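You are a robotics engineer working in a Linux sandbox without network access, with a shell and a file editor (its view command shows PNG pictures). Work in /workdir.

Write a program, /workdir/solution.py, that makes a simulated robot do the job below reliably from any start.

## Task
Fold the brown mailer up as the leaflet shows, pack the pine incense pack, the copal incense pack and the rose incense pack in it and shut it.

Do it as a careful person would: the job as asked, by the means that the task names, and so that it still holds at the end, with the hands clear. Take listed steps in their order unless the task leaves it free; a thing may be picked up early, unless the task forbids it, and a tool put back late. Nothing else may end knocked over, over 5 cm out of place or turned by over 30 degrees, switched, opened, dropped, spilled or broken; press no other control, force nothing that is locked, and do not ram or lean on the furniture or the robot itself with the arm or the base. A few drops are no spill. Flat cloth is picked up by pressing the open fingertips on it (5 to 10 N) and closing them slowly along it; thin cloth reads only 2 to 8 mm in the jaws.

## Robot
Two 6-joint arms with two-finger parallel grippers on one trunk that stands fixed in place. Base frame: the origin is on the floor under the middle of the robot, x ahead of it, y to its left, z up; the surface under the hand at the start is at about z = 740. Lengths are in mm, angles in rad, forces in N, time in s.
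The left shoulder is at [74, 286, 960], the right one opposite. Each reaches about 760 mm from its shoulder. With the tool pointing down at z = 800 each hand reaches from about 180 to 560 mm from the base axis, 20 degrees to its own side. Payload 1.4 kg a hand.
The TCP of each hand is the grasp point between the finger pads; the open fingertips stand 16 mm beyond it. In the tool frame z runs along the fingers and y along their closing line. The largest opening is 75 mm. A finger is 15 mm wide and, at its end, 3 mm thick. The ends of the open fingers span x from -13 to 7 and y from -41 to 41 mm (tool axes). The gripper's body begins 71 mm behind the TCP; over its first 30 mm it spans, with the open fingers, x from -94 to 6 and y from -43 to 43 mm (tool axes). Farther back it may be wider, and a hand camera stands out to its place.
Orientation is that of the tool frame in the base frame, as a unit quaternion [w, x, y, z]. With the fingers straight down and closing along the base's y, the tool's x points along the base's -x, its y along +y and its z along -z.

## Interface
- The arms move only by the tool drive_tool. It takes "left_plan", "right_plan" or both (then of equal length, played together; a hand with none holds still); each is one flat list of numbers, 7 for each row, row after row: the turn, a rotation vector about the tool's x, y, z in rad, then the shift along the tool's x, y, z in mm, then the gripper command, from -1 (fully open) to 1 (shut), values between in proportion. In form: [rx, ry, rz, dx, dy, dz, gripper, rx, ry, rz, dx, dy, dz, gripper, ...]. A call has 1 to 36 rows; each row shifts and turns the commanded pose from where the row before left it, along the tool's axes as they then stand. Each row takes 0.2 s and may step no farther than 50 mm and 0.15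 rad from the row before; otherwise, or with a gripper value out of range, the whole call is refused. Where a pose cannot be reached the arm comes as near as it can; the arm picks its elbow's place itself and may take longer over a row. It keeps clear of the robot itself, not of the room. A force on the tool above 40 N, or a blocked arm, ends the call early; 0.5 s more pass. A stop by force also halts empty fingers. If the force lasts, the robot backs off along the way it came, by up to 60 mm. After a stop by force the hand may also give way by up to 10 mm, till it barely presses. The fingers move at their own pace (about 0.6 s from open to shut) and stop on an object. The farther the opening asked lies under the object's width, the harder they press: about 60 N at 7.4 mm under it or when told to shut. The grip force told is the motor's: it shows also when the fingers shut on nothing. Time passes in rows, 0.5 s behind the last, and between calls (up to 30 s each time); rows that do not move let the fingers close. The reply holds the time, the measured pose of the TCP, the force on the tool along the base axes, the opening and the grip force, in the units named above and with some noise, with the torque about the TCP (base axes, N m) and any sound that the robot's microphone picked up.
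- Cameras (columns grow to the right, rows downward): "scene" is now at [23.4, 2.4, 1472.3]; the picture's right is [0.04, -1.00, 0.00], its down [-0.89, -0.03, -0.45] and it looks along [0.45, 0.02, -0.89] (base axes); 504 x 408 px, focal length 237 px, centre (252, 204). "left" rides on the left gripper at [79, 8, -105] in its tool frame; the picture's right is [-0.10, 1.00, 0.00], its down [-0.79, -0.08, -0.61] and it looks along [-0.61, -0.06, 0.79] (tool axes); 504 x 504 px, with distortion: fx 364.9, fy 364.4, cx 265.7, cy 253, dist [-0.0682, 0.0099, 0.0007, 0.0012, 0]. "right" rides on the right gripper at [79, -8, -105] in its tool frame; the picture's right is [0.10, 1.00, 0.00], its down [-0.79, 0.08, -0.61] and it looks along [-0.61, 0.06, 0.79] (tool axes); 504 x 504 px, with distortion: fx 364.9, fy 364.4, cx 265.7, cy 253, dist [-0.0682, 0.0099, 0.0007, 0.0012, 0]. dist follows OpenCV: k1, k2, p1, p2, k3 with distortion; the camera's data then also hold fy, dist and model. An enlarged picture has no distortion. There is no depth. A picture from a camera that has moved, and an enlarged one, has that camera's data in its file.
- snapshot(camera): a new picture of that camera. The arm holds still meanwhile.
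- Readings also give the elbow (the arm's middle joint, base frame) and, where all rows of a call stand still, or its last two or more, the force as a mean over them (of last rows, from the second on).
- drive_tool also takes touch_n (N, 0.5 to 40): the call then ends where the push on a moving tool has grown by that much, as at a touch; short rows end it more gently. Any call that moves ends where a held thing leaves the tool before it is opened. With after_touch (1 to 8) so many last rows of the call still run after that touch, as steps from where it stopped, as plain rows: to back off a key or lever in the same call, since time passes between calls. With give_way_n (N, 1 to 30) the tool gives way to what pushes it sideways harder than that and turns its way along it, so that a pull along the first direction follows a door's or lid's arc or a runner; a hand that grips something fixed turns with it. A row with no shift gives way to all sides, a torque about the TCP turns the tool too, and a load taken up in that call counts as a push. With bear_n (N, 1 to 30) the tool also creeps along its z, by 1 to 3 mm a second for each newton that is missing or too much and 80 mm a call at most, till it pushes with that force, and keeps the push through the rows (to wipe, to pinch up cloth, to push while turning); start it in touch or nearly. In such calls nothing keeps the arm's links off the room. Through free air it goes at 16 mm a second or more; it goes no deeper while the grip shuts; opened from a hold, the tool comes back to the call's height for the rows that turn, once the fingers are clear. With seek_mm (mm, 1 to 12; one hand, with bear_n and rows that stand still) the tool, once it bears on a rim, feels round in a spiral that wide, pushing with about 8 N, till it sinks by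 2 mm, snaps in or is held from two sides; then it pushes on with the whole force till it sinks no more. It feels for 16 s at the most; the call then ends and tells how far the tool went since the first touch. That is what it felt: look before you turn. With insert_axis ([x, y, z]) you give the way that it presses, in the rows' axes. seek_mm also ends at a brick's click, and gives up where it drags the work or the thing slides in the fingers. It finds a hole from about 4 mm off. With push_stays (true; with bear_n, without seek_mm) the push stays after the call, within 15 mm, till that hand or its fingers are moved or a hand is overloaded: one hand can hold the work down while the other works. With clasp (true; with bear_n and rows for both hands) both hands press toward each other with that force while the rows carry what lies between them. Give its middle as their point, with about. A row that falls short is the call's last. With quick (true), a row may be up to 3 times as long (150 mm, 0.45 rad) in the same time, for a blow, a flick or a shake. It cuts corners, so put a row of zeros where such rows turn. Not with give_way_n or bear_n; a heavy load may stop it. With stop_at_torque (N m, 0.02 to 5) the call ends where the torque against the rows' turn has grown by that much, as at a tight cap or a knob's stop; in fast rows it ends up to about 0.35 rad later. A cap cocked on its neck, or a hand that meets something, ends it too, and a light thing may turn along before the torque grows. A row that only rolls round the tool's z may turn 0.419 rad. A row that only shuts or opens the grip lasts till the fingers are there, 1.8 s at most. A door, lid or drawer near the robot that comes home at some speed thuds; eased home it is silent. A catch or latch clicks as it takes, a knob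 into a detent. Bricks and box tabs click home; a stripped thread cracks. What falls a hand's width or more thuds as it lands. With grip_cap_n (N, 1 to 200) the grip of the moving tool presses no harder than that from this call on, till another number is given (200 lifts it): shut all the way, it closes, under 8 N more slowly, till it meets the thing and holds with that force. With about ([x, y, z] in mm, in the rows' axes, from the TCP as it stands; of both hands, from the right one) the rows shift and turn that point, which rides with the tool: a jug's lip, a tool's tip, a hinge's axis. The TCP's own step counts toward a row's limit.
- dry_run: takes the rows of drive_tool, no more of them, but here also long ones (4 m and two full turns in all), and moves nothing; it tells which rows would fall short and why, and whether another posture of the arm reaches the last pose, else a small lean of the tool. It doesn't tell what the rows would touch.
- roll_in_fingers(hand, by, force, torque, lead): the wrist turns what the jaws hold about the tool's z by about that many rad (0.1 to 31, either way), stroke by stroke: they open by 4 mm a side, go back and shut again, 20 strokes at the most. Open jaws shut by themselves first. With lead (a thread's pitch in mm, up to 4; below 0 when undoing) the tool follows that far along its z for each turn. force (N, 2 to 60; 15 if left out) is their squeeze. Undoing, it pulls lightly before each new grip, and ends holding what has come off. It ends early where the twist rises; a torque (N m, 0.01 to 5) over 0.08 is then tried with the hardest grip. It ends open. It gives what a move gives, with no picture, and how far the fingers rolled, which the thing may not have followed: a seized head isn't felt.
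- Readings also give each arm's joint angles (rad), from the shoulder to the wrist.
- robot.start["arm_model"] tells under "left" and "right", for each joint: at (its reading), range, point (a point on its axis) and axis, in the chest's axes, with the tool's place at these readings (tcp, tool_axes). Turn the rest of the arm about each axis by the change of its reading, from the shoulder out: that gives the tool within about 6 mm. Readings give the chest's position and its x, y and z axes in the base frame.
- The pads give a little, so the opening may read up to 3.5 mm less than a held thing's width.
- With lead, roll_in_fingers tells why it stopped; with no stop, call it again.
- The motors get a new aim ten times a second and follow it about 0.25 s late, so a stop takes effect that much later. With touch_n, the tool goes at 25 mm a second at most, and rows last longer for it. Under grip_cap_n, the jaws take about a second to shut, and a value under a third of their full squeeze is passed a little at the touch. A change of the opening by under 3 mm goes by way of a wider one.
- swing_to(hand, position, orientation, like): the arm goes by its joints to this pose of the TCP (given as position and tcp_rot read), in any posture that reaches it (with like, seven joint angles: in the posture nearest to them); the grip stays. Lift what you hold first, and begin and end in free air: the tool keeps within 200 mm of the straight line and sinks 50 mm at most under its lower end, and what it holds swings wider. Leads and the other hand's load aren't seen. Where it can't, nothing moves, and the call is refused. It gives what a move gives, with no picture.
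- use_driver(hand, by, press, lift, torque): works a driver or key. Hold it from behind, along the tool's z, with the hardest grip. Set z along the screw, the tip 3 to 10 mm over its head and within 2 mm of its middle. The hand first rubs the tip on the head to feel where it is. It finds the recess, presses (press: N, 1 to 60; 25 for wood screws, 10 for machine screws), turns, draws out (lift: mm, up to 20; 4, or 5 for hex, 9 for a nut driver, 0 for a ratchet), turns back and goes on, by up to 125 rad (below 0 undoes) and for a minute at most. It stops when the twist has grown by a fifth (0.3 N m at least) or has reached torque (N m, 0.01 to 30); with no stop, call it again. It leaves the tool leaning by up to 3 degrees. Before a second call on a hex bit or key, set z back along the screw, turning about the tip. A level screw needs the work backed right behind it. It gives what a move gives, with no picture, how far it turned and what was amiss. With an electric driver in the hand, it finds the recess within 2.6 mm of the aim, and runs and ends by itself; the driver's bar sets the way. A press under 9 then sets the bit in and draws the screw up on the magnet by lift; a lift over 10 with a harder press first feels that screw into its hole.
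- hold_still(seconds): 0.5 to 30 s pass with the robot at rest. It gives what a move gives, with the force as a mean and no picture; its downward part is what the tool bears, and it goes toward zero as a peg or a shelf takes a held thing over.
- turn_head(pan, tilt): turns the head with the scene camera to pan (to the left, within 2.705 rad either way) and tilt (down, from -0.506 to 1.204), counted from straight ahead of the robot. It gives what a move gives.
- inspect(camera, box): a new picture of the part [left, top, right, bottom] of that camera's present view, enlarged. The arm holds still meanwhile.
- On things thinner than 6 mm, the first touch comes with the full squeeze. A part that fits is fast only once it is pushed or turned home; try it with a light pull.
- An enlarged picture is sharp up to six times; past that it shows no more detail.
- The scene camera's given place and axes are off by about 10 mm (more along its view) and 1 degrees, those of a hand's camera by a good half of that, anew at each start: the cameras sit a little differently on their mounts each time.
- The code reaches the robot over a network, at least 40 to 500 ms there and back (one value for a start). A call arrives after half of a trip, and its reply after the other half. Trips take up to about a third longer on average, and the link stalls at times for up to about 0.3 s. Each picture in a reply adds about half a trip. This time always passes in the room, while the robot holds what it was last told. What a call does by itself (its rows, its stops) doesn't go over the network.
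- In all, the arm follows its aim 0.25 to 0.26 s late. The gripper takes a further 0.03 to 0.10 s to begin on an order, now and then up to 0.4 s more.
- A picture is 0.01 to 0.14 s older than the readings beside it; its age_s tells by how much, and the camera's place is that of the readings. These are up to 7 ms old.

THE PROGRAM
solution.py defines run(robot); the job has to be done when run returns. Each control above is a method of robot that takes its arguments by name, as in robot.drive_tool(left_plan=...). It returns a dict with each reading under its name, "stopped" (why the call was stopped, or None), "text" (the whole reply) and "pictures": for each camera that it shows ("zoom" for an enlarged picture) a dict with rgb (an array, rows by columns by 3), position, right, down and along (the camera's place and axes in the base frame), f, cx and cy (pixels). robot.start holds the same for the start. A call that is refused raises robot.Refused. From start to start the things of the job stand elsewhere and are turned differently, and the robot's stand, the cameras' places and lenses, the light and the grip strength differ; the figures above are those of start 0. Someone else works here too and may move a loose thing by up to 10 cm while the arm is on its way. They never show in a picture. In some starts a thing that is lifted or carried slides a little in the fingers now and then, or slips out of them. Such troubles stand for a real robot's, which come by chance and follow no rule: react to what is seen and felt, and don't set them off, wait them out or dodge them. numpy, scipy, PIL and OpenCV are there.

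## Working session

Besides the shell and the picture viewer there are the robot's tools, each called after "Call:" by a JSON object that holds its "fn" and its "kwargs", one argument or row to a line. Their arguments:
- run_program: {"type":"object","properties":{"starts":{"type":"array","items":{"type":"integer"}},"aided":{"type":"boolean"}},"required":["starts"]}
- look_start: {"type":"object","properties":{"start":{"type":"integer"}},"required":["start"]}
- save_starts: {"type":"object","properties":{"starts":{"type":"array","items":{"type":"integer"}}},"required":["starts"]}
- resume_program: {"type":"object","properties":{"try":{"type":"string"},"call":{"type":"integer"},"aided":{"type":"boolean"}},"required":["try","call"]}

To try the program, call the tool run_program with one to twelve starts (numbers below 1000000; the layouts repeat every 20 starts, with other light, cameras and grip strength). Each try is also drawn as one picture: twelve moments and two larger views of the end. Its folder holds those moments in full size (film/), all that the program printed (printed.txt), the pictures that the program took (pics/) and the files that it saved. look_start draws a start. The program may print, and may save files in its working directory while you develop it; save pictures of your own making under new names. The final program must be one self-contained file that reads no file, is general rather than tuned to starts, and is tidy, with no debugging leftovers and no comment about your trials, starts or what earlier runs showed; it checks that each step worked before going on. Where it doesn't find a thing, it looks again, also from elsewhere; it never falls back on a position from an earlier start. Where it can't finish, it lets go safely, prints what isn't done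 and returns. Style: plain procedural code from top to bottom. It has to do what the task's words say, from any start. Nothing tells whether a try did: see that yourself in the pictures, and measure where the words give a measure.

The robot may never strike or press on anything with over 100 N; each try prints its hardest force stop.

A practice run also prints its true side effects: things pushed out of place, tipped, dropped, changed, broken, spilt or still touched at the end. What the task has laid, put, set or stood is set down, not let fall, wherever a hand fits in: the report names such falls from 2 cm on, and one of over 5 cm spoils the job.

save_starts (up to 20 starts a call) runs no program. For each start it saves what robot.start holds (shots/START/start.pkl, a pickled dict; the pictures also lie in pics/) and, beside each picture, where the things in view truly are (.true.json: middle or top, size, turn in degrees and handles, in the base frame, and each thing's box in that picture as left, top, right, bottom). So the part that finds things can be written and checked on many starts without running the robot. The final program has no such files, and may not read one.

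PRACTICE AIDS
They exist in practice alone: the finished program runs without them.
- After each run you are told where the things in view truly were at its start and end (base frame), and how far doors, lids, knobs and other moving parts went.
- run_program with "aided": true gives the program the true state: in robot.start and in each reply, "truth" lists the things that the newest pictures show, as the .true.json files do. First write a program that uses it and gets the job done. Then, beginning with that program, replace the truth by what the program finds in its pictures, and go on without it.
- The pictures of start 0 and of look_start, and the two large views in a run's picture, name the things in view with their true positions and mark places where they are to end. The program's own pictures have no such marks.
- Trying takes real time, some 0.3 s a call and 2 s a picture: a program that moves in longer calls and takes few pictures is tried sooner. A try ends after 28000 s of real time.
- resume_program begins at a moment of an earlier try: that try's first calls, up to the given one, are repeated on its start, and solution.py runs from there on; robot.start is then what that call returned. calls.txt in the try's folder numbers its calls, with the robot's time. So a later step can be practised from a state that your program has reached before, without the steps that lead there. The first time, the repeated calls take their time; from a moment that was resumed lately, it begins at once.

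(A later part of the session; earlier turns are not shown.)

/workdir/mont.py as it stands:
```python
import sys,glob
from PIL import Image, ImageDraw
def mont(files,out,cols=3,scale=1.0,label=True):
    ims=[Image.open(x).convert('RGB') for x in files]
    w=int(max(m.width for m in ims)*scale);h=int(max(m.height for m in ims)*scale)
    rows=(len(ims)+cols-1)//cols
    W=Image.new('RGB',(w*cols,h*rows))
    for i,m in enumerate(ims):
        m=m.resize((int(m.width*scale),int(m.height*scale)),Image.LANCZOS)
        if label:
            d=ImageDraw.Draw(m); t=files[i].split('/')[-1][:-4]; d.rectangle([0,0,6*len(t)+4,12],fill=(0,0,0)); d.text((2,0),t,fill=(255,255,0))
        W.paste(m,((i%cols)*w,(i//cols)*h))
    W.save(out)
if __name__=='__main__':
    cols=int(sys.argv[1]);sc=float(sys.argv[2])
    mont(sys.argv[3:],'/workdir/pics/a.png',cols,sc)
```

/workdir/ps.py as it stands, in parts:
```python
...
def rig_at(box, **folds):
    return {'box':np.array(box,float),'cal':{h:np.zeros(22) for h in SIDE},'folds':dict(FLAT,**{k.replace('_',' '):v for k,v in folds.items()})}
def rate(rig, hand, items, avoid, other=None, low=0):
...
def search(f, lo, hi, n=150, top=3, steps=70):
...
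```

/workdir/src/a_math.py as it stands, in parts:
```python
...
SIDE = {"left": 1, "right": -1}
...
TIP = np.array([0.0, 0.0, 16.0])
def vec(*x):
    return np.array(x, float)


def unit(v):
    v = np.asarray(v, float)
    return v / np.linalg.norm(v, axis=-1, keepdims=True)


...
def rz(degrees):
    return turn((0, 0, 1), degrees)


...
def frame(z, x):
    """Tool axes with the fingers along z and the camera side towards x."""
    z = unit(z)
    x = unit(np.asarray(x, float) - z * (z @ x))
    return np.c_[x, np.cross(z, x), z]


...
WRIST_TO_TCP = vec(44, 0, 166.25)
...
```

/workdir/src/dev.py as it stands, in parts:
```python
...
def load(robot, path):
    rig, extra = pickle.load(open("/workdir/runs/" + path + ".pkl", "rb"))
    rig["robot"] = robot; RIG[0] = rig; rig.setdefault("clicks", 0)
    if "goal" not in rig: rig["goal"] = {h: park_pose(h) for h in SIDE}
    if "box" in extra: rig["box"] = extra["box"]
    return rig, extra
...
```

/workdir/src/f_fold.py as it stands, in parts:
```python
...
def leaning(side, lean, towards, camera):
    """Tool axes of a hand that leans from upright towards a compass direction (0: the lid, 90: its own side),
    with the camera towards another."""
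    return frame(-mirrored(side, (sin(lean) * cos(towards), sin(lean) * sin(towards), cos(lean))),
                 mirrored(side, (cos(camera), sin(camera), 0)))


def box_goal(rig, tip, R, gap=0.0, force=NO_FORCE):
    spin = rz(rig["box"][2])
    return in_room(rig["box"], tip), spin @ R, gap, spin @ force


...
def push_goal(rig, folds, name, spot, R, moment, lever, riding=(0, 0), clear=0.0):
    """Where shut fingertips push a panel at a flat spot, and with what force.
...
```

```bash
cd /workdir && cat fake.py ps.py t.py lg.py tab.py; python3 tab.py
```

```text
"""Offline run of solution.py against a perfect robot: reports reach, arm-arm, room and panel clearance."""
import sys, numpy as np, runpy, clr, cv2
from scipy.spatial.transform import Rotation
G = runpy.run_path('solution.py'); g = G['run'].__globals__
def capsules(hand, gap):
    s = clr.SIDE[hand]; h = gap / 2; L = []
    for k in (-1, 1):
        L += [('fs', 6, (2, k*(h+2), 14), (-2, k*(h+10), -55), 4), ('fb', 6, (-3, k*(h+2), 14), (-70, k*(h+10), -62), 4), ('rail', 6, (-44+k*34, -28, -86), (-44+k*34, 28, -86), 12)]
    L += [('motor', 6, (-44, 0, -105), (-44, 0, -150), 28), ('stalk', 6, (-10, 0, -135), (80, 8*s, -115), 5), ('cam', 6, (80, 8*s, -115), (80, 8*s, -115), 20),
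          ('j5', 3, (-40, 0, 583), (-110, 0, 583), 41), ('l4', 3, (-80, 0, 583), (-40, 0, 509), 30), ('j4', 2, (-40, -12, 509), (-40, 12, 509), 42), ('fore', 2, (-40, 0, 509), (-40, 0, 310), 35),
          ('upper', 1, (20, 0, 0), (20, 0, 264), 35)]
    return L
def cloud(hand, p, R, gap):
    P, r, N = [], [], []
    for d in np.arange(10, 88, 7.):
        th = np.interp(d, [0, 30, 65, 87], [2.5, 6.5, 25, 29])
        for x in np.linspace(6, -(6 + .84 * d), int(3 + d / 8)):
            for y in (gap / 2, gap / 2 + th):
                for k in (-1, 1): P.append((x, k * y, 16 - d)); r.append(0); N.append('finger%d' % d)
    for x in np.linspace(-90, 2, 9):
        for y in np.linspace(-39, 39, 8):
            for z in (-75, -97): P.append((x, y, z)); r.append(4); N.append('rail')
    P = list(np.array(P) @ R.T + p); C = [c for c in capsules(hand, gap) if c[0] not in ('fs', 'fb', 'rail', 'upper')]
    A, B, rr = clr.world(hand, p, R, C)
    for a, b, q, c in zip(A, B, rr, C):
        for t in np.linspace(0, 1, 6): P.append(a + (b - a) * t); r.append(q); N.append(c[0])
    return np.array(P), np.array(r), N
SIGNED = []
def panel_dist(P, folds, name):
    R, t = g['placing'](folds, name); L = (P - t) @ R; O = np.array(g['PANELS'][name][3], float); a = O; b = np.roll(O, -1, 0); d = b - a
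    rel = L[:, None, :2] - a; s = np.clip((rel * d).sum(-1) / (d * d).sum(-1), 0, 1); e = np.linalg.norm(rel - s[..., None] * d, axis=-1).min(1)
    cross = ((a[:, 1] > L[:, None, 1]) != (b[:, 1] > L[:, None, 1])) & (L[:, None, 0] < a[:, 0] + (L[:, None, 1] - a[:, 1]) * d[:, 0] / (d[:, 1] + 1e-12))
    e[cross.sum(1) % 2 == 1] = 0
    d = np.hypot(e, L[:, 2] - 1.5) - 1.5
    return np.where((e == 0) & (L[:, 2] < 1.5), L[:, 2] - 3, d) if name in SIGNED else d
def check(pose, gap, box=None, folds=None):
    W = {h: clr.world(h, *pose[h], capsules(h, gap[h])) for h in pose}; o = {}
    if len(W) == 2:
        a, b = W['left'], W['right']; d = clr.segdist(a[0], a[1], b[0], b[1]) - a[2][:, None] - b[2][None]
        i, j = np.unravel_index(d.argmin(), d.shape); N = [c[0] for c in capsules('left', 0)]
        o['arms'] = (d.min(), N[i] + '-' + N[j])
    for h in pose:
        q = clr.joints_for(h, *pose[h]); m = np.minimum(q - clr.JOINT_LOW, clr.JOINT_HIGH - q); m[2] = min(m[2], q[2] - 0.3)
        o[h[0] + 'reach'] = (np.degrees(m.min()), 'J%d' % (m.argmin() + 1))
        P, r, N = cloud(h, *pose[h], gap[h])
        d = np.maximum(P[:, 0] - 160, P[:, 2] - 850) - r; o[h[0] + 'plate'] = (d.min(), N[d.argmin()])
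        d = np.maximum(P[:, 1] + 400, P[:, 2] - 782) - r; o[h[0] + 'rack'] = (d.min(), N[d.argmin()])
        body = np.array([n[:6] != 'finger' or int(n[6:]) > 40 for n in N])
        d = np.where(body, P[:, 2] - 740 - r, 99); o[h[0] + 'table'] = (d.min(), N[d.argmin()])
        if folds is not None:
            Pb = g['in_box'](box, P); best = (99, '')
            for name in g['PANELS']:
                if name == 'floor': continue
                d = np.where(body, panel_dist(Pb, folds, name) - r, 99)
                if d.min() < best[0]: best = (d.min(), N[d.argmin()] + '/' + name)
            o[h[0] + 'panel'] = best
    return o
LIM = dict(rrack=12, arms=8, lreach=6, rreach=6, lplate=10, rplate=10, ltable=18, rtable=18, lpanel=4, rpanel=4)
class Fake:
    class Refused(Exception): pass
    def __init__(s):
        s.pose = {h: (g['park_pose'](h)[0] + (0, 0, 16), g['park_pose'](h)[1]) for h in clr.SIDE}; s.gap = {h: 75. for h in clr.SIDE}; s.t = 0; s.n = 0; s.rig = None; s.pinch = None
        s.start = s.reply(); s.known = []
    def reply(s):
        r = {'stopped': None, 'text': 'time', 'time': s.t}
        for h, (p, R) in s.pose.items():
            x, y, z, w = Rotation.from_matrix(R).as_quat()
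            r.update({h + '_position': p, h + '_tcp_rot': [w, x, y, z], h + '_force': [0, 0, 0], h + '_ft_torque': [0, 0, 0], h + '_opening': s.gap[h], h + '_grasp_force': 0})
        return r
    def report(s, checks):
        s.n += 1; bad = []
        for k, lim in LIM.items():
            v = min([(*c[k], i) for i, c in enumerate(checks) if k in c], default=(99,))
            if v[0] < lim: bad.append('%s %.0f %s @%d/%d' % (k, *v, len(checks)))
        if bad:
            f = sys._getframe(); L = []
            while f:
                if f.f_code.co_filename == 'solution.py' and f.f_code.co_name not in ('drive', 'settle', 'drive_held'): L.append('%s:%d' % (f.f_code.co_name, f.f_lineno))
                f = f.f_back
            print('  ??', ' '.join(L[:3]), '|', '; '.join(bad))
    def folds_at(s, plans):
        best = (6, s.rig['folds'])
        for h in plans:
            tip = s.pose[h][0] + s.pose[h][1] @ (0, 0, 16)
            for p, f in s.known:
                if np.linalg.norm(p - tip) < best[0]: best = (np.linalg.norm(p - tip), f)
        return best[1] if best[0] < 6 or not s.known else None
    def drive_tool(s, left_plan=None, right_plan=None, **k):
        plans = {h: np.reshape(p, (-1, 7)) for h, p in (('left', left_plan), ('right', right_plan)) if p is not None}; C = []
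        if 'grip_cap_n' in k: s.pinch = next(iter(plans)) if k['grip_cap_n'] < 19 else None
        for i in range(len(next(iter(plans.values())))):
            for h, rows in plans.items():
                p, R = s.pose[h]; r = rows[i]; s.pose[h] = (p + R @ r[3:6], R @ clr.rot(r[:3])); s.gap[h] = (1 - r[6]) * 37.5
                if s.pinch and s.gap[h] < 1 and h == s.pinch: s.gap[h] = 66.
                if np.linalg.norm(r[:3]) > .15 or np.linalg.norm(r[3:6]) > 50: print('  ?? row too long', r)
            C.append(check(s.pose, s.gap, s.rig['box'], None if 66. in s.gap.values() else s.folds_at(plans))); s.t += .2
        for h in plans:
            goal = s.rig['goal'][h]
            if goal[3].any():
                o = check({h: s.command(dict(s.rig, cal={h: np.zeros(22)}), h, goal)}, s.gap)
                C[-1].update({k: (v[0], v[1] + '*') for k, v in o.items() if k[1:] in ('plate', 'reach') and v[0] < C[-1][k][0]})
        s.report(C); s.t += .7; return s.reply()
    def snapshot(s, camera): return {}
    def hold_still(s, seconds): s.t += seconds; return s.reply()
def setup(box):
    R = Fake()
    def cached(robot):
        rig = {"robot": R, "read": R.start, "cal": {h: np.zeros(22) for h in clr.SIDE}, "goal": {}, "aim": {}, "trim": {}, "folds": dict(g['FLAT']), "clicks": 0, "box": np.array(box, float)}
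        for h in clr.SIDE: g['restart_from_here'](rig, h, 75.)
        R.rig = rig; return rig
    def loaded(robot, path):
        import pickle; rig = cached(robot); old = pickle.load(open('/workdir/runs/' + path + '.pkl', 'rb'))[0]
        for k in ('folds', 'box', 'hold', 'goal'):
            if k in old: rig[k] = old[k]
        for h in clr.SIDE:
            t, Rr = rig['goal'][h][:2]; R.pose[h] = rig['aim'][h] = (t - Rr @ (0, 0, 16), Rr); R.gap[h] = rig['goal'][h][2]
        rig['read'] = R.reply(); return rig
    def resumed(robot, start, box, **folds):
        rig = cached(robot); rig['box'] = np.array(box, float); rig['folds'].update({k.replace('_', ' '): v for k, v in folds.items()}); return rig
    g.update(resumed=resumed)
    none = lambda *a, **k: None
    g.update(which=lambda r: int(sys.argv[4]) if len(sys.argv) > 4 else 3, cached=cached, truth=lambda *a, **k: {}, state=none, save=none, sync=none, locate=none, PEEK=none, focus=none, live=none, learn=none, load=lambda r, p: (loaded(r, p), {}), DEBUG=none)
    g['within_reach'] = lambda hand, p, R: (p, R)
    R.command = g['command_for']; g['command_for'] = lambda rig, hand, goal: (goal[0] - goal[1] @ (0, 0, 16), goal[1])
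    return R
def watch(R):
    pg, rg, dh, dr = g['push_goal'], g['roll_goal'], g['drive_held'], g['drive']; seen = []
    def push_goal(rig, folds, *a, **k):
        r = pg(rig, folds, *a, **k); seen.append((r[0], {n: max(v, rig['folds'][n]) for n, v in folds.items()})); return r
    def roll_goal(*a, **k):
        r = rg(*a, **k); seen.append((r[0][0], r[1])); return r
    def drive_held(rig, speed, hand, path, **k):
        R.known = [x for x in seen if any(x[0] is p[0] for p in path)]; r = dh(rig, speed, hand, path, **k); R.known = []; return r
    g.update(push_goal=push_goal, roll_goal=roll_goal, drive_held=drive_held)
if __name__ == '__main__':
    R = setup([float(a) for a in sys.argv[1:4]] or (365, 0, 0)); watch(R)
    G['main'](R); print('fake ok, %.0f s, %d calls' % (R.t, R.n))
"""random search for a pusher's attitude: goals(x) -> [(goal, folds)]"""
import numpy as np, fake, sys
from fake import g, check, cloud, panel_dist
globals().update({k:v for k,v in g.items() if not k.startswith('__') and k not in ('check',)})
def rig_at(box, **folds):
    return {'box':np.array(box,float),'cal':{h:np.zeros(22) for h in SIDE},'folds':dict(FLAT,**{k.replace('_',' '):v for k,v in folds.items()})}
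def rate(rig, hand, items, avoid, other=None, low=0):
    o={'plate':99,'reach':99,'table':99,'avoid':99,'arms':99,'pack':99}; h=hand[0]
    for goal,folds in items:
        pose=(goal[0]-goal[1]@TIP,goal[1]); P={hand:pose}; gp={hand:goal[2]}
        if other: P[OTHER[hand]]=(other[0]-other[1]@TIP,other[1]); gp[OTHER[hand]]=other[2]
        c=check(P,gp); c2=check({hand:command_for(rig,hand,goal)},gp) if goal[3].any() else c
        o['plate']=min(o['plate'],c[h+'plate'][0]-8,c2[h+'plate'][0]-8); o['reach']=min(o['reach'],2*c[h+'reach'][0],2*c2[h+'reach'][0])
        if other: o['arms']=min(o['arms'],c['arms'][0]-4)
        X,r,N=cloud(hand,*pose,goal[2]); Xb=in_box(rig['box'],X); far=np.array([n[:6]!='finger' or int(n[6:])>30 for n in N])
        o['table']=min(o['table'],(Xb[:,2]-r)[far].min()-4)
        o['pack']=min(o['pack'],np.maximum(Xb[:,2]-r-18,172-abs(Xb[:,1])-r).min())
        for name in avoid: o['avoid']=min(o['avoid'],(panel_dist(Xb,folds,name)-r).min())
    return o
def search(f, lo, hi, n=150, top=3, steps=70):
    rng=np.random.default_rng(0)
    def ev(x):
        o=f(x); return min(o.values()),x,o
    for b in sorted([ev(rng.uniform(lo,hi)) for _ in range(n)],key=lambda t:-t[0])[:top]:
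        for i in range(steps):
            c=ev(np.clip(b[1]+rng.normal(0,1,len(lo))*(np.array(hi)-lo)*0.08*(1-i/(steps+10)),lo,hi))
            if c[0]>b[0]: b=c
        print('%.0f'%b[0],np.round(b[1]),{k:round(v) for k,v in b[2].items()})
from ps import *
T={s+"_"+n:90 for s in SIDE for n in ("outer","top","inner","front_ear","back_ear")}
for box in ((345,-10,-60),(345,-10,-80)):
    rig=rig_at(box,front=90,back=50,**T); f=rig['folds']; print(box)
    def pusher(x,angle,force):
        R = rz(-box[2])@leaning('right', *x[:3])
        return push_goal(rig, dict(f, back=angle), "back", (110, x[3]), R, force/0.7, 1), dict(f,back=angle)
    def P(x):
        o=rate(rig,'right',[pusher(x,42,0),pusher(x,60,4),pusher(x,77,28),pusher(x,90,28)],['lid','tuck','right wing','back'])
        g=pusher(x,77,28)[0]; w=g[0]-g[1]@(TIP+WRIST_TO_TCP); o['arm']=(75-np.linalg.norm(np.cross(w-g[0],unit(g[3]))))/2; o['pack']=99
        return o
    search(P,(60,60,0,-30),(88,130,360,30),n=120,steps=60)
    def F(x):
        g=box_goal(rig,(x[0],x[1],6),rz(-box[2])@leaning('left',*x[2:]),0.,vec(18,0,-24))
        o=rate(rig,'left',[(g,dict(f,back=91))],['lid','tuck','left top','right top','front','left wing','right wing']); o['table']=o['pack']=99
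        w=g[0]-g[1]@(TIP+WRIST_TO_TCP); o['arm']=(75-np.linalg.norm(np.cross(w-g[0],unit(g[3]))))/2
        return o
    search(F,(34,-20,20,60,0),(38,20,50,180,360),n=120,steps=60)
import pickle,sys,numpy as np,runpy,glob
from scipy.spatial.transform import Rotation
G=runpy.run_path('solution.py')
np.set_printoptions(precision=1,suppress=True,linewidth=200)
run=sys.argv[1]; a,b=int(sys.argv[2]),int(sys.argv[3])
cal=pickle.load(open(sys.argv[4] if len(sys.argv)>4 else 'runs/047_start3/B.pkl','rb'))[0]['cal']
for i,(k,r,aim,goal) in list(enumerate(pickle.load(open('runs/%s/log.pkl'%run,'rb'))))[a:b or None]:
    o='%d %.0fs'%(i,r['time'])
    for h in ('left','right'):
        if h+'_plan' in k:
            p,R=G['tip_pose']({'cal':cal,'read':r},h); g=goal[h]
            o+=' | %s n%d goal %s miss %s rot %s F %s want %s gap %.0f'%(h[0],len(k[h+'_plan'])//7,g[0],p-g[0],np.degrees(G['rotvec'](R@g[1].T)),np.array(r[h+'_force']),g[3],r[h+'_opening'])
    print(o)
import json,glob,pickle
for s in range(20):
    T={}
    for c in ['scene','left','right']:
        for t in json.load(open(f'shots/{s}/pics/000_{c}.true.json'))['things']: T[t['name']]=t
    d=pickle.load(open(f'shots/{s}/start.pkl','rb'))
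    o=f"{s:2d} "
    for n in ['brown mailer','pine incense pack','copal incense pack','rose incense pack']:
        t=T.get(n)
        o+= f" {n[:5]} {[int(x) for x in t['centre']]} {t['yaw']:.0f}" if t else ' -'
    print(o, [int(x) for x in d['left_position']],[int(x) for x in d['right_position']], d['pictures']['scene']['f'])
 0  brown [307, -18, 741] -89 pine  [286, 317, 748] -98 copal [499, -243, 748] -89 rose  [408, -350, 748] 74 [266, 61, 997] [360, -271, 951] 237.4
 1  brown [293, 69, 741] -98 pine  [364, 391, 748] -75 copal [475, -159, 748] -84 rose  [424, -254, 748] 80 [307, 133, 951] [323, -83, 951] 261.8
 2  brown [278, -76, 741] -118 pine  [237, 232, 748] -112 copal [495, -312, 748] 92 rose  [464, -369, 748] -91 [270, 46, 993] [345, -295, 951] 208.5
 3  brown [362, -10, 741] -93 pine  [450, 313, 748] -72 copal [530, -226, 748] -79 rose  [392, -311, 748] -89 [346, 493, 949] [375, -245, 951] 194.7
 4  brown [353, -4, 741] -89 pine  [460, 311, 748] -107 copal [556, -210, 748] -102 rose  [509, -299, 748] 102 [255, 94, 1019] [309, -546, 951] 218.0
 5  brown [337, 71, 741] -64 pine  [410, 349, 748] -62 copal [548, -174, 748] -74 rose  [443, -265, 748] -85 [339, 200, 951] [314, -108, 951] 232.9
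 6  brown [357, 61, 741] -95 pine  [392, 395, 748] -60 copal [500, -152, 748] -90 rose  [519, -214, 748] -89 [343, 198, 951] [346, -501, 951] 243.5
 7  brown [365, 4, 741] -93 pine  [396, 336, 748] -79 copal [611, -210, 748] -64 rose  [531, -310, 748] 91 [253, 99, 1014] [251, -476, 1012] 210.4
 8  brown [307, 23, 741] -80 pine  [469, 274, 748] -106 copal [509, -173, 748] -78 rose  [535, -290, 748] 65 [301, 146, 1006] [306, -131, 951] 243.0
 9  brown [303, -95, 741] -90 pine  [250, 259, 748] -83 copal [486, -298, 748] -96 rose  [450, -368, 748] -91 [271, 32, 951] [316, -236, 951] 253.9
10  brown [315, -61, 741] -88 pine  [275, 279, 748] -88 copal [514, -308, 748] -92 rose  [418, -365, 748] -91 [269, 48, 981] [320, -276, 1015] 195.7
11  brown [309, 12, 741] -75 pine  [444, 289, 748] -70 copal [556, -207, 748] -87 rose  [500, -268, 748] -91 [248, 112, 1022] [252, -475, 975] 193.0
12  brown [238, -99, 741] -86 pine  [351, 266, 748] -86 copal [463, -284, 748] -71 rose  [450, -368, 748] -91 [272, 25, 952] [316, -317, 1021] 230.0
13  brown [332, -113, 741] -110 pine  [321, 211, 748] -79 copal [483, -364, 748] -94 rose  [507, -431, 748] 93 [271, -6, 978] [378, -320, 951] 254.2
14  brown [305, 37, 741] -86 pine  [347, 356, 748] -111 copal [481, -186, 748] -91 rose  [399, -271, 748] -93 [299, 143, 998] [309, -121, 951] 204.7
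15  brown [265, -24, 741] -95 pine  [282, 323, 748] -89 copal [509, -244, 748] -74 rose  [450, -318, 748] -91 [261, 75, 1017] [324, -223, 951] 227.5
16  brown [318, -62, 741] -79 pine  [409, 241, 748] -53 copal [547, -207, 748] -81 rose  [613, -298, 748] 102 [267, 52, 951] [230, -495, 1002] 205.0
17  brown [315, -191, 741] -76 pine  [414, 185, 748] -110 copal [526, -356, 748] -90 rose  [563, -463, 748] 71 [272, 9, 952] [289, -358, 1023] 226.9
18  brown [314, 29, 741] -79 pine  [361, 328, 748] -89 copal [570, -182, 748] -103 rose  [576, -272, 748] 101 [256, 89, 1001] [260, -467, 1002] 236.3
19  brown [312, -91, 741] -89 pine  [390, 238, 748] -112 copal [543, -291, 748] -92 rose  [519, -360, 748] -81 [273, 22, 952] [293, -263, 1006] 219.6
```

```bash
cd /workdir && ls pics runs/056_start3 runs/056_start3/pics runs/056_start3/film; grep hold_still runs/056_start3/calls.txt | tail -2; cat runs/056_start3/printed.txt | cut -c1-260; cat clr.py | head -40
```

```text
pics:
a.png
all_scene.png
b.png
f00.png
f05.png
f10.png
f15.png
f20.png
f25.png
f30.png
f35.png
f40.png
f45.png
rect.png
s0.png
s1.png
s10.png
s11.png
s12.png
s13.png
s14.png
s15.png
s16.png
s17.png
s18.png
s19.png
s2.png
s3.png
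s4.png
s5.png
s8.png
s9.png
t0.png
t1.png
t2.png
t3.png
t4.png
t5.png
t6.png
t7.png

runs/056_start3:
calls.txt
film
film.png
kept.pkl
log.pkl
pics
printed.txt
solution.py
sq.pkl

runs/056_start3/film:
00_292s.png
01_292s.png
02_309s.png
03_309s.png
04_309s.png
05_309s.png
06_327s.png
07_327s.png
08_327s.png
09_327s.png
10_329s.png
11_329s.png

runs/056_start3/pics:
219_zoom.json
219_zoom.png
242_zoom.json
242_zoom.png
177 295.1 s hold_still
200 328.9 s hold_still
focus | Lw=-8.2 Lt=85.0 Rt=77.8 | 366 -5 741 yaw -92 tilt 0
   square 5 tilt -0.2 [-54.1 -19.7   1.1] [0.2, 0.7, 21.6] [-0.08, -0.55, -0.07] 2.2 B=75.8 F=88.9 Lfe=89.4 Li=97.8 Lo=89.6 Lt=81.5 Rbe=89.3 Rfe=89.4 Ri=101.9 Ro=89.7 Rt=77.4 | 362 -3 741 yaw -92 tilt 0
   box [371.   -3.1  -1.1] B=75.8 F=89.2 Lfe=89.4 Li=97.8 Lo=89.6 Lt=81.5 Rbe=89.3 Rfe=89.4 Ri=101.9 Ro=89.7 Rt=77.4 | 362 -3 741 yaw -92 tilt 0
      live B=76.3 F=89.4 Lbe=89.3 Lfe=89.4 Li=97.8 Lw=-8.1 Lo=89.6 Lt=81.5 Rfe=89.4 Ri=101.9 Ro=89.7 | 362 -4 742 yaw -92 tilt 0
   square 3 [-12.5  -5.8  -0.1] [5.3, 0.8, -0.1] [-48.1 -20.9   1.5] B=76.6 F=91.1 Lbe=89.3 Lfe=89.4 Li=97.8 Lw=-13.9 Lo=89.7 Lt=81.5 Rfe=89.4 Ri=102.1 Ro=89.8 | 361 -4 743 yaw -92 tilt 2
   square 6 [-11.5  -5.5   0.2] [7.6, 2.8, 0.0] [-47.2 -20.7   1.8] B=76.7 F=91.1 Lbe=89.3 Lfe=89.4 Li=97.9 Lw=-14.3 Lo=89.6 Lt=81.5 Rfe=89.4 Ri=102.1 Ro=89.7 | 361 -4 743 yaw -92 tilt 2
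   square 9 [-10.1  -5.6  -0. ] [12.5, 4.1, 1.0] [-47.  -20.7   1.8] B=76.8 F=91.1 Lbe=89.3 Lfe=89.4 Li=97.9 Lw=-14.5 Lo=89.6 Lt=81.5 Rfe=89.4 Ri=102.1 Ro=89.7 | 360 -4 743 yaw -91 tilt 2
   square 12 [-8.3 -5.9  0.6] [8.9, 2.4, 2.3] [-47.1 -20.6   1.7] B=76.9 F=91.1 Lbe=89.3 Lfe=89.4 Li=97.9 Lw=-15.2 Lo=89.6 Lt=81.5 Rfe=89.4 Ri=102.1 Ro=89.7 | 360 -3 743 yaw -91 tilt 2
   locate [-1.1  0.3  1. ] {'back': np.float64(77.6), 'lid': np.float64(-1.2)} missed 0.000
sq 327s       live Lw=-8.3 Lt=81.3 Rt=77.2 | 361 -4 741 yaw -91 tilt 0
import pickle, numpy as np
exec(open('src/a_math.py').read())
def segdist(A0,A1,B0,B1):
    # all pairs
    d1=(A1-A0)[:,None]; d2=(B1-B0)[None]; r=A0[:,None]-B0[None]
    a=(d1*d1).sum(-1)+1e-9; e=(d2*d2).sum(-1)+1e-9; f=(d2*r).sum(-1); c=(d1*r).sum(-1); b=(d1*d2).sum(-1)
    s=np.clip((b*f-c*e)/(a*e-b*b+1e-6),0,1); t=np.clip((b*s+f)/e,0,1); s=np.clip((b*t-c)/a,0,1)
    return np.linalg.norm(r+d1*s[...,None]-d2*t[...,None],axis=-1)
# name, link(5=tool frame), a, b, r
def caps(hand,gap):
    s=SIDE[hand]; g=gap/2
    L=[]
    for k in(-1,1):
        L+=[('fs',6,(2,k*(g+2),14),(-2,k*(g+10),-55),5),('fb',6,(-3,k*(g+2),14),(-70,k*(g+10),-62),6),('fbase',6,(-10,k*(g+14),-65),(-78,k*(g+14),-65),14)]
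    L+=[('rail1',6,(-8,-30,-86),(-8,30,-86),15),('rail2',6,(-80,-30,-86),(-80,30,-86),15),('motor',6,(-44,0,-105),(-44,0,-150),30),
        ('stalk',6,(-10,0,-130),(80,8*s,-118),8),('cam',6,(85,8*s,-113),(85,8*s,-113),18),
        ('j5',3,(-10,0,583),(-90,0,583),32),('l4',3,(-80,0,583),(-40,0,509),28),('j4',2,(-40,-25,509),(-40,25,509),32),('fore',2,(-40,0,509),(-40,0,310),28),
        ('j3',1,(20,-30,264),(20,30,264),38),('upper',1,(20,0,0),(20,0,264),32)]
    return L
def world(hand,p,R,L):
    links=links_at(hand,joints_for(hand,p,R))+[(R,p)]
    A=np.array([links[l][1]+links[l][0]@a for _,l,a,b,r in L]);B=np.array([links[l][1]+links[l][0]@b for _,l,a,b,r in L])
    return A,B,np.array([c[4] for c in L],float)
if __name__=='__main__':
    D=[d for d in pickle.load(open('runs/013_start3/clear.pkl','rb')) if 'other arm' in d[5]]
    import collections
    out=collections.defaultdict(list)
    for pl,Rl,pr,Rr,g,_ in D:
        La,Lb=caps('left',g),caps('right',g)
        a=world('left',pl,Rl,La);b=world('right',pr,Rr,Lb)
        d=segdist(a[0],a[1],b[0],b[1])-a[2][:,None]-b[2][None]
        i,j=np.unravel_index(d.argmin(),d.shape)
        out[tuple(sorted((La[i][0],Lb[j][0])))].append(round(d.min()))
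    for k,v in sorted(out.items(),key=lambda kv:-len(kv[1])): print(k,sorted(v))
```

View /workdir/start0/pics/000_scene.png

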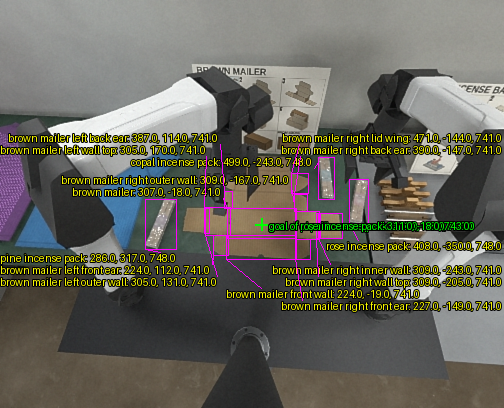

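View /workdir/runs/056_start3/pics/242_zoom.png

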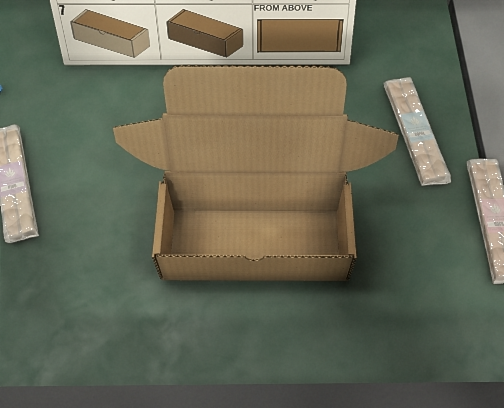

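View /workdir/runs/056_start3/film/10_329s.png

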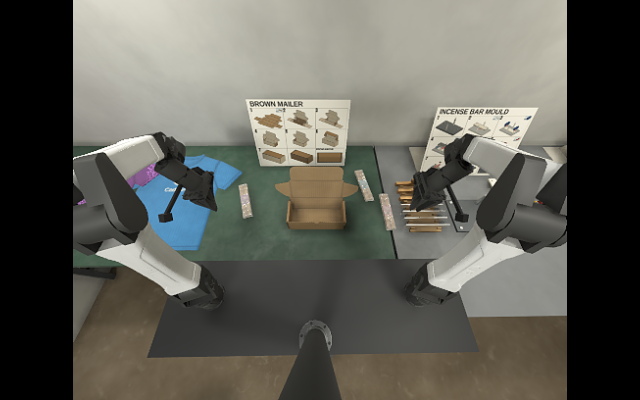

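```bash
cd /workdir
cat > t.py <<'EOF'
from ps import *
T={s+"_"+n:90 for s in SIDE for n in ("outer","top","inner","front_ear","back_ear")}
for box in ((360,30,-90),(360,30,-80),(360,60,-85),(360,0,-85)):
    rig=rig_at(box,front=90,back=50,**T); f=rig['folds']; print(box)
    hold=box_goal(rig,(-47.5,-20,5),frame((0,0,-1),(0,-1,0)),0.,vec(10,0,-25))
    print(' holder',{k:round(v) for k,v in rate(rig,'left',[(hold,dict(f,back=91))],['lid','tuck','left wing','right wing']).items()})
    print(' carrier',{k:round(v) for k,v in rate(rig,'right',[(hold,dict(f,back=77))],['lid','tuck','left wing','right wing']).items()})
    def pusher(x,angle,force):
        R = rz(-box[2])@leaning('right', *x[:3])
        return push_goal(rig, dict(f, back=angle), "back", (110, x[3]), R, force/0.7, 1), dict(f,back=angle)
    def P(x):
        o=rate(rig,'right',[pusher(x,42,0),pusher(x,60,4),pusher(x,77,26),pusher(x,90,26)],['lid','tuck','right wing','back'],hold)
        g=pusher(x,77,28)[0]; w=g[0]-g[1]@(TIP+WRIST_TO_TCP); o['arm']=(90-np.linalg.norm(np.cross(w-g[0],unit(g[3]))))/2
        return o
    search(P,(60,60,120,-30),(88,130,240,30),n=60,steps=50,top=1)
EOF
time python3 t.py
```

```text
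(360, 30, -90)
 holder {'plate': 68, 'reach': 99, 'table': 32, 'avoid': 10, 'arms': 99, 'pack': 98}
 carrier {'plate': 55, 'reach': 47, 'table': 32, 'avoid': 70, 'arms': 99, 'pack': 98}
5 [ 83.  94. 167.   2.] {'plate': 81, 'reach': 20, 'table': 5, 'avoid': 5, 'arms': 62, 'pack': 65, 'arm': 9}
(360, 30, -80)
 holder {'plate': 64, 'reach': 99, 'table': 32, 'avoid': 0, 'arms': 99, 'pack': 98}
 carrier {'plate': 57, 'reach': 53, 'table': 32, 'avoid': 70, 'arms': 99, 'pack': 98}
5 [ 83.  84. 151.  22.] {'plate': 99, 'reach': 10, 'table': 5, 'avoid': 5, 'arms': 67, 'pack': 26, 'arm': 9}
(360, 60, -85)
 holder {'plate': 68, 'reach': 99, 'table': 32, 'avoid': 8, 'arms': 99, 'pack': 98}
 carrier {'plate': 59, 'reach': 32, 'table': 32, 'avoid': 70, 'arms': 99, 'pack': 98}
5 [ 83.  90. 153.  30.] {'plate': 99, 'reach': 25, 'table': 5, 'avoid': 5, 'arms': 66, 'pack': 52, 'arm': 9}
(360, 0, -85)
 holder {'plate': 65, 'reach': 96, 'table': 32, 'avoid': 1, 'arms': 99, 'pack': 98}
 carrier {'plate': 54, 'reach': 62, 'table': 32, 'avoid': 70, 'arms': 99, 'pack': 98}
5 [ 83.  92. 144.  10.] {'plate': 93, 'reach': 14, 'table': 5, 'avoid': 5, 'arms': 64, 'pack': 52, 'arm': 10}
real	0m23.469s
user	0m21.799s
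sys	0m0.190s
```

```bash
cd /workdir && ls runs/031_start17/pics | head -20; python3 - <<'EOF'
import json
for t in json.load(open('shots/17/pics/000_scene.true.json'))['things']:
    print({k:v for k,v in t.items() if k not in ('box',)})
EOF
python3 mont.py 3 1.3 $(for s in 17 13 12 9 2 7; do ls runs/031_start$s/pics/*scene.png | head -1; done)
```

```text
000_left.json
000_left.png
000_right.json
000_right.png
000_scene.json
000_scene.png
002_scene.json
002_scene.png
003_zoom.json
003_zoom.png
004_zoom.json
004_zoom.png
005_zoom.json
005_zoom.png
006_zoom.json
006_zoom.png
009_left.json
009_left.png
011_left.json
011_left.png
{'name': 'brown mailer', 'centre': [315.0, -191.0, 741.0], 'size': [226.0, 95.0, 3.0], 'yaw': -76.0, 'tilt': 0, 'foot_top_z': [740.0, 743.0]}
{'name': 'pine incense pack', 'centre': [414.0, 185.0, 748.0], 'size': [36.0, 172.0, 16.0], 'yaw': -110.0, 'tilt': 0, 'foot_top_z': [740.0, 756.0]}
{'name': 'brown mailer inside', 'top': [318.0, -190.0, 743.0], 'size': [182.0, 68.0], 'yaw': -76.0}
{'name': 'copal incense pack', 'centre': [526.0, -356.0, 748.0], 'size': [36.0, 172.0, 16.0], 'yaw': -90.0, 'tilt': 0, 'foot_top_z': [740.0, 756.0]}
{'name': 'rose incense pack', 'centre': [563.0, -463.0, 748.0], 'size': [36.0, 172.0, 16.0], 'yaw': 71.0, 'tilt': 0, 'foot_top_z': [740.0, 756.0]}
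{'name': 'brown mailer left inner wall', 'centre': [260.0, 28.0, 741.0], 'handles': [[253.0, 55.0, 741.0]], 'moves': 'turns', 'axis': [0.97, 0.24, 0.0], 'pivot': [268.0, -5.0, 741.0], 'now': -0.0, 'shut_open': [90.0, 0.0]}
{'name': 'brown mailer left wall top', 'centre': [269.0, -9.0, 741.0], 'moves': 'turns', 'axis': [0.97, 0.24, 0.0], 'pivot': [270.0, -12.0, 741.0], 'now': -0.0, 'shut_open': [90.0, 0.0]}
{'name': 'brown mailer left outer wall', 'centre': [278.0, -46.0, 741.0], 'moves': 'turns', 'axis': [0.97, 0.24, 0.0], 'pivot': [287.0, -81.0, 741.0], 'now': -0.0, 'shut_open': [90.0, 0.0]}
{'name': 'brown mailer left back ear', 'centre': [362.0, -44.0, 741.0], 'handles': [[355.0, -31.0, 741.0]], 'moves': 'turns', 'axis': [0.97, 0.24, 0.0], 'pivot': [369.0, -64.0, 741.0], 'now': 0.0, 'shut_open': [90.0, 0.0]}
{'name': 'brown mailer left front ear', 'centre': [204.0, -84.0, 741.0], 'handles': [[204.0, -69.0, 741.0]], 'moves': 'turns', 'axis': [0.97, 0.24, 0.0], 'pivot': [207.0, -105.0, 741.0], 'now': -0.0, 'shut_open': [90.0, 0.0]}
{'name': 'brown mailer left lid wing', 'centre': [442.0, -27.0, 741.0], 'handles': [[443.0, 2.0, 741.0]], 'moves': 'turns', 'axis': [0.97, 0.24, 0.0], 'pivot': [448.0, -52.0, 741.0], 'now': 0.0, 'shut_open': [90.0, 0.0]}
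{'name': 'brown mailer right front ear', 'centre': [267.0, -337.0, 741.0], 'handles': [[274.0, -351.0, 741.0]], 'moves': 'turns', 'axis': [-0.97, -0.24, 0.0], 'pivot': [260.0, -318.0, 741.0], 'now': -0.0, 'shut_open': [90.0, 0.0]}
{'name': 'brown mailer right outer wall', 'centre': [351.0, -335.0, 741.0], 'moves': 'turns', 'axis': [-0.97, -0.24, 0.0], 'pivot': [342.0, -301.0, 741.0], 'now': -0.0, 'shut_open': [90.0, 0.0]}
{'name': 'brown mailer right wall top', 'centre': [360.0, -373.0, 741.0], 'moves': 'turns', 'axis': [-0.97, -0.24, 0.0], 'pivot': [359.0, -370.0, 741.0], 'now': -0.0, 'shut_open': [90.0, 0.0]}
{'name': 'brown mailer right inner wall', 'centre': [369.0, -410.0, 741.0], 'handles': [[376.0, -437.0, 741.0]], 'moves': 'turns', 'axis': [-0.97, -0.24, 0.0], 'pivot': [361.0, -376.0, 741.0], 'now': -0.0, 'shut_open': [90.0, 0.0]}
{'name': 'brown mailer back wall', 'centre': [395.0, -171.0, 741.0], 'moves': 'turns', 'axis': [0.24, -0.97, 0.0], 'pivot': [361.0, -179.0, 741.0], 'now': -0.0, 'shut_open': [90.0, 0.0]}
```

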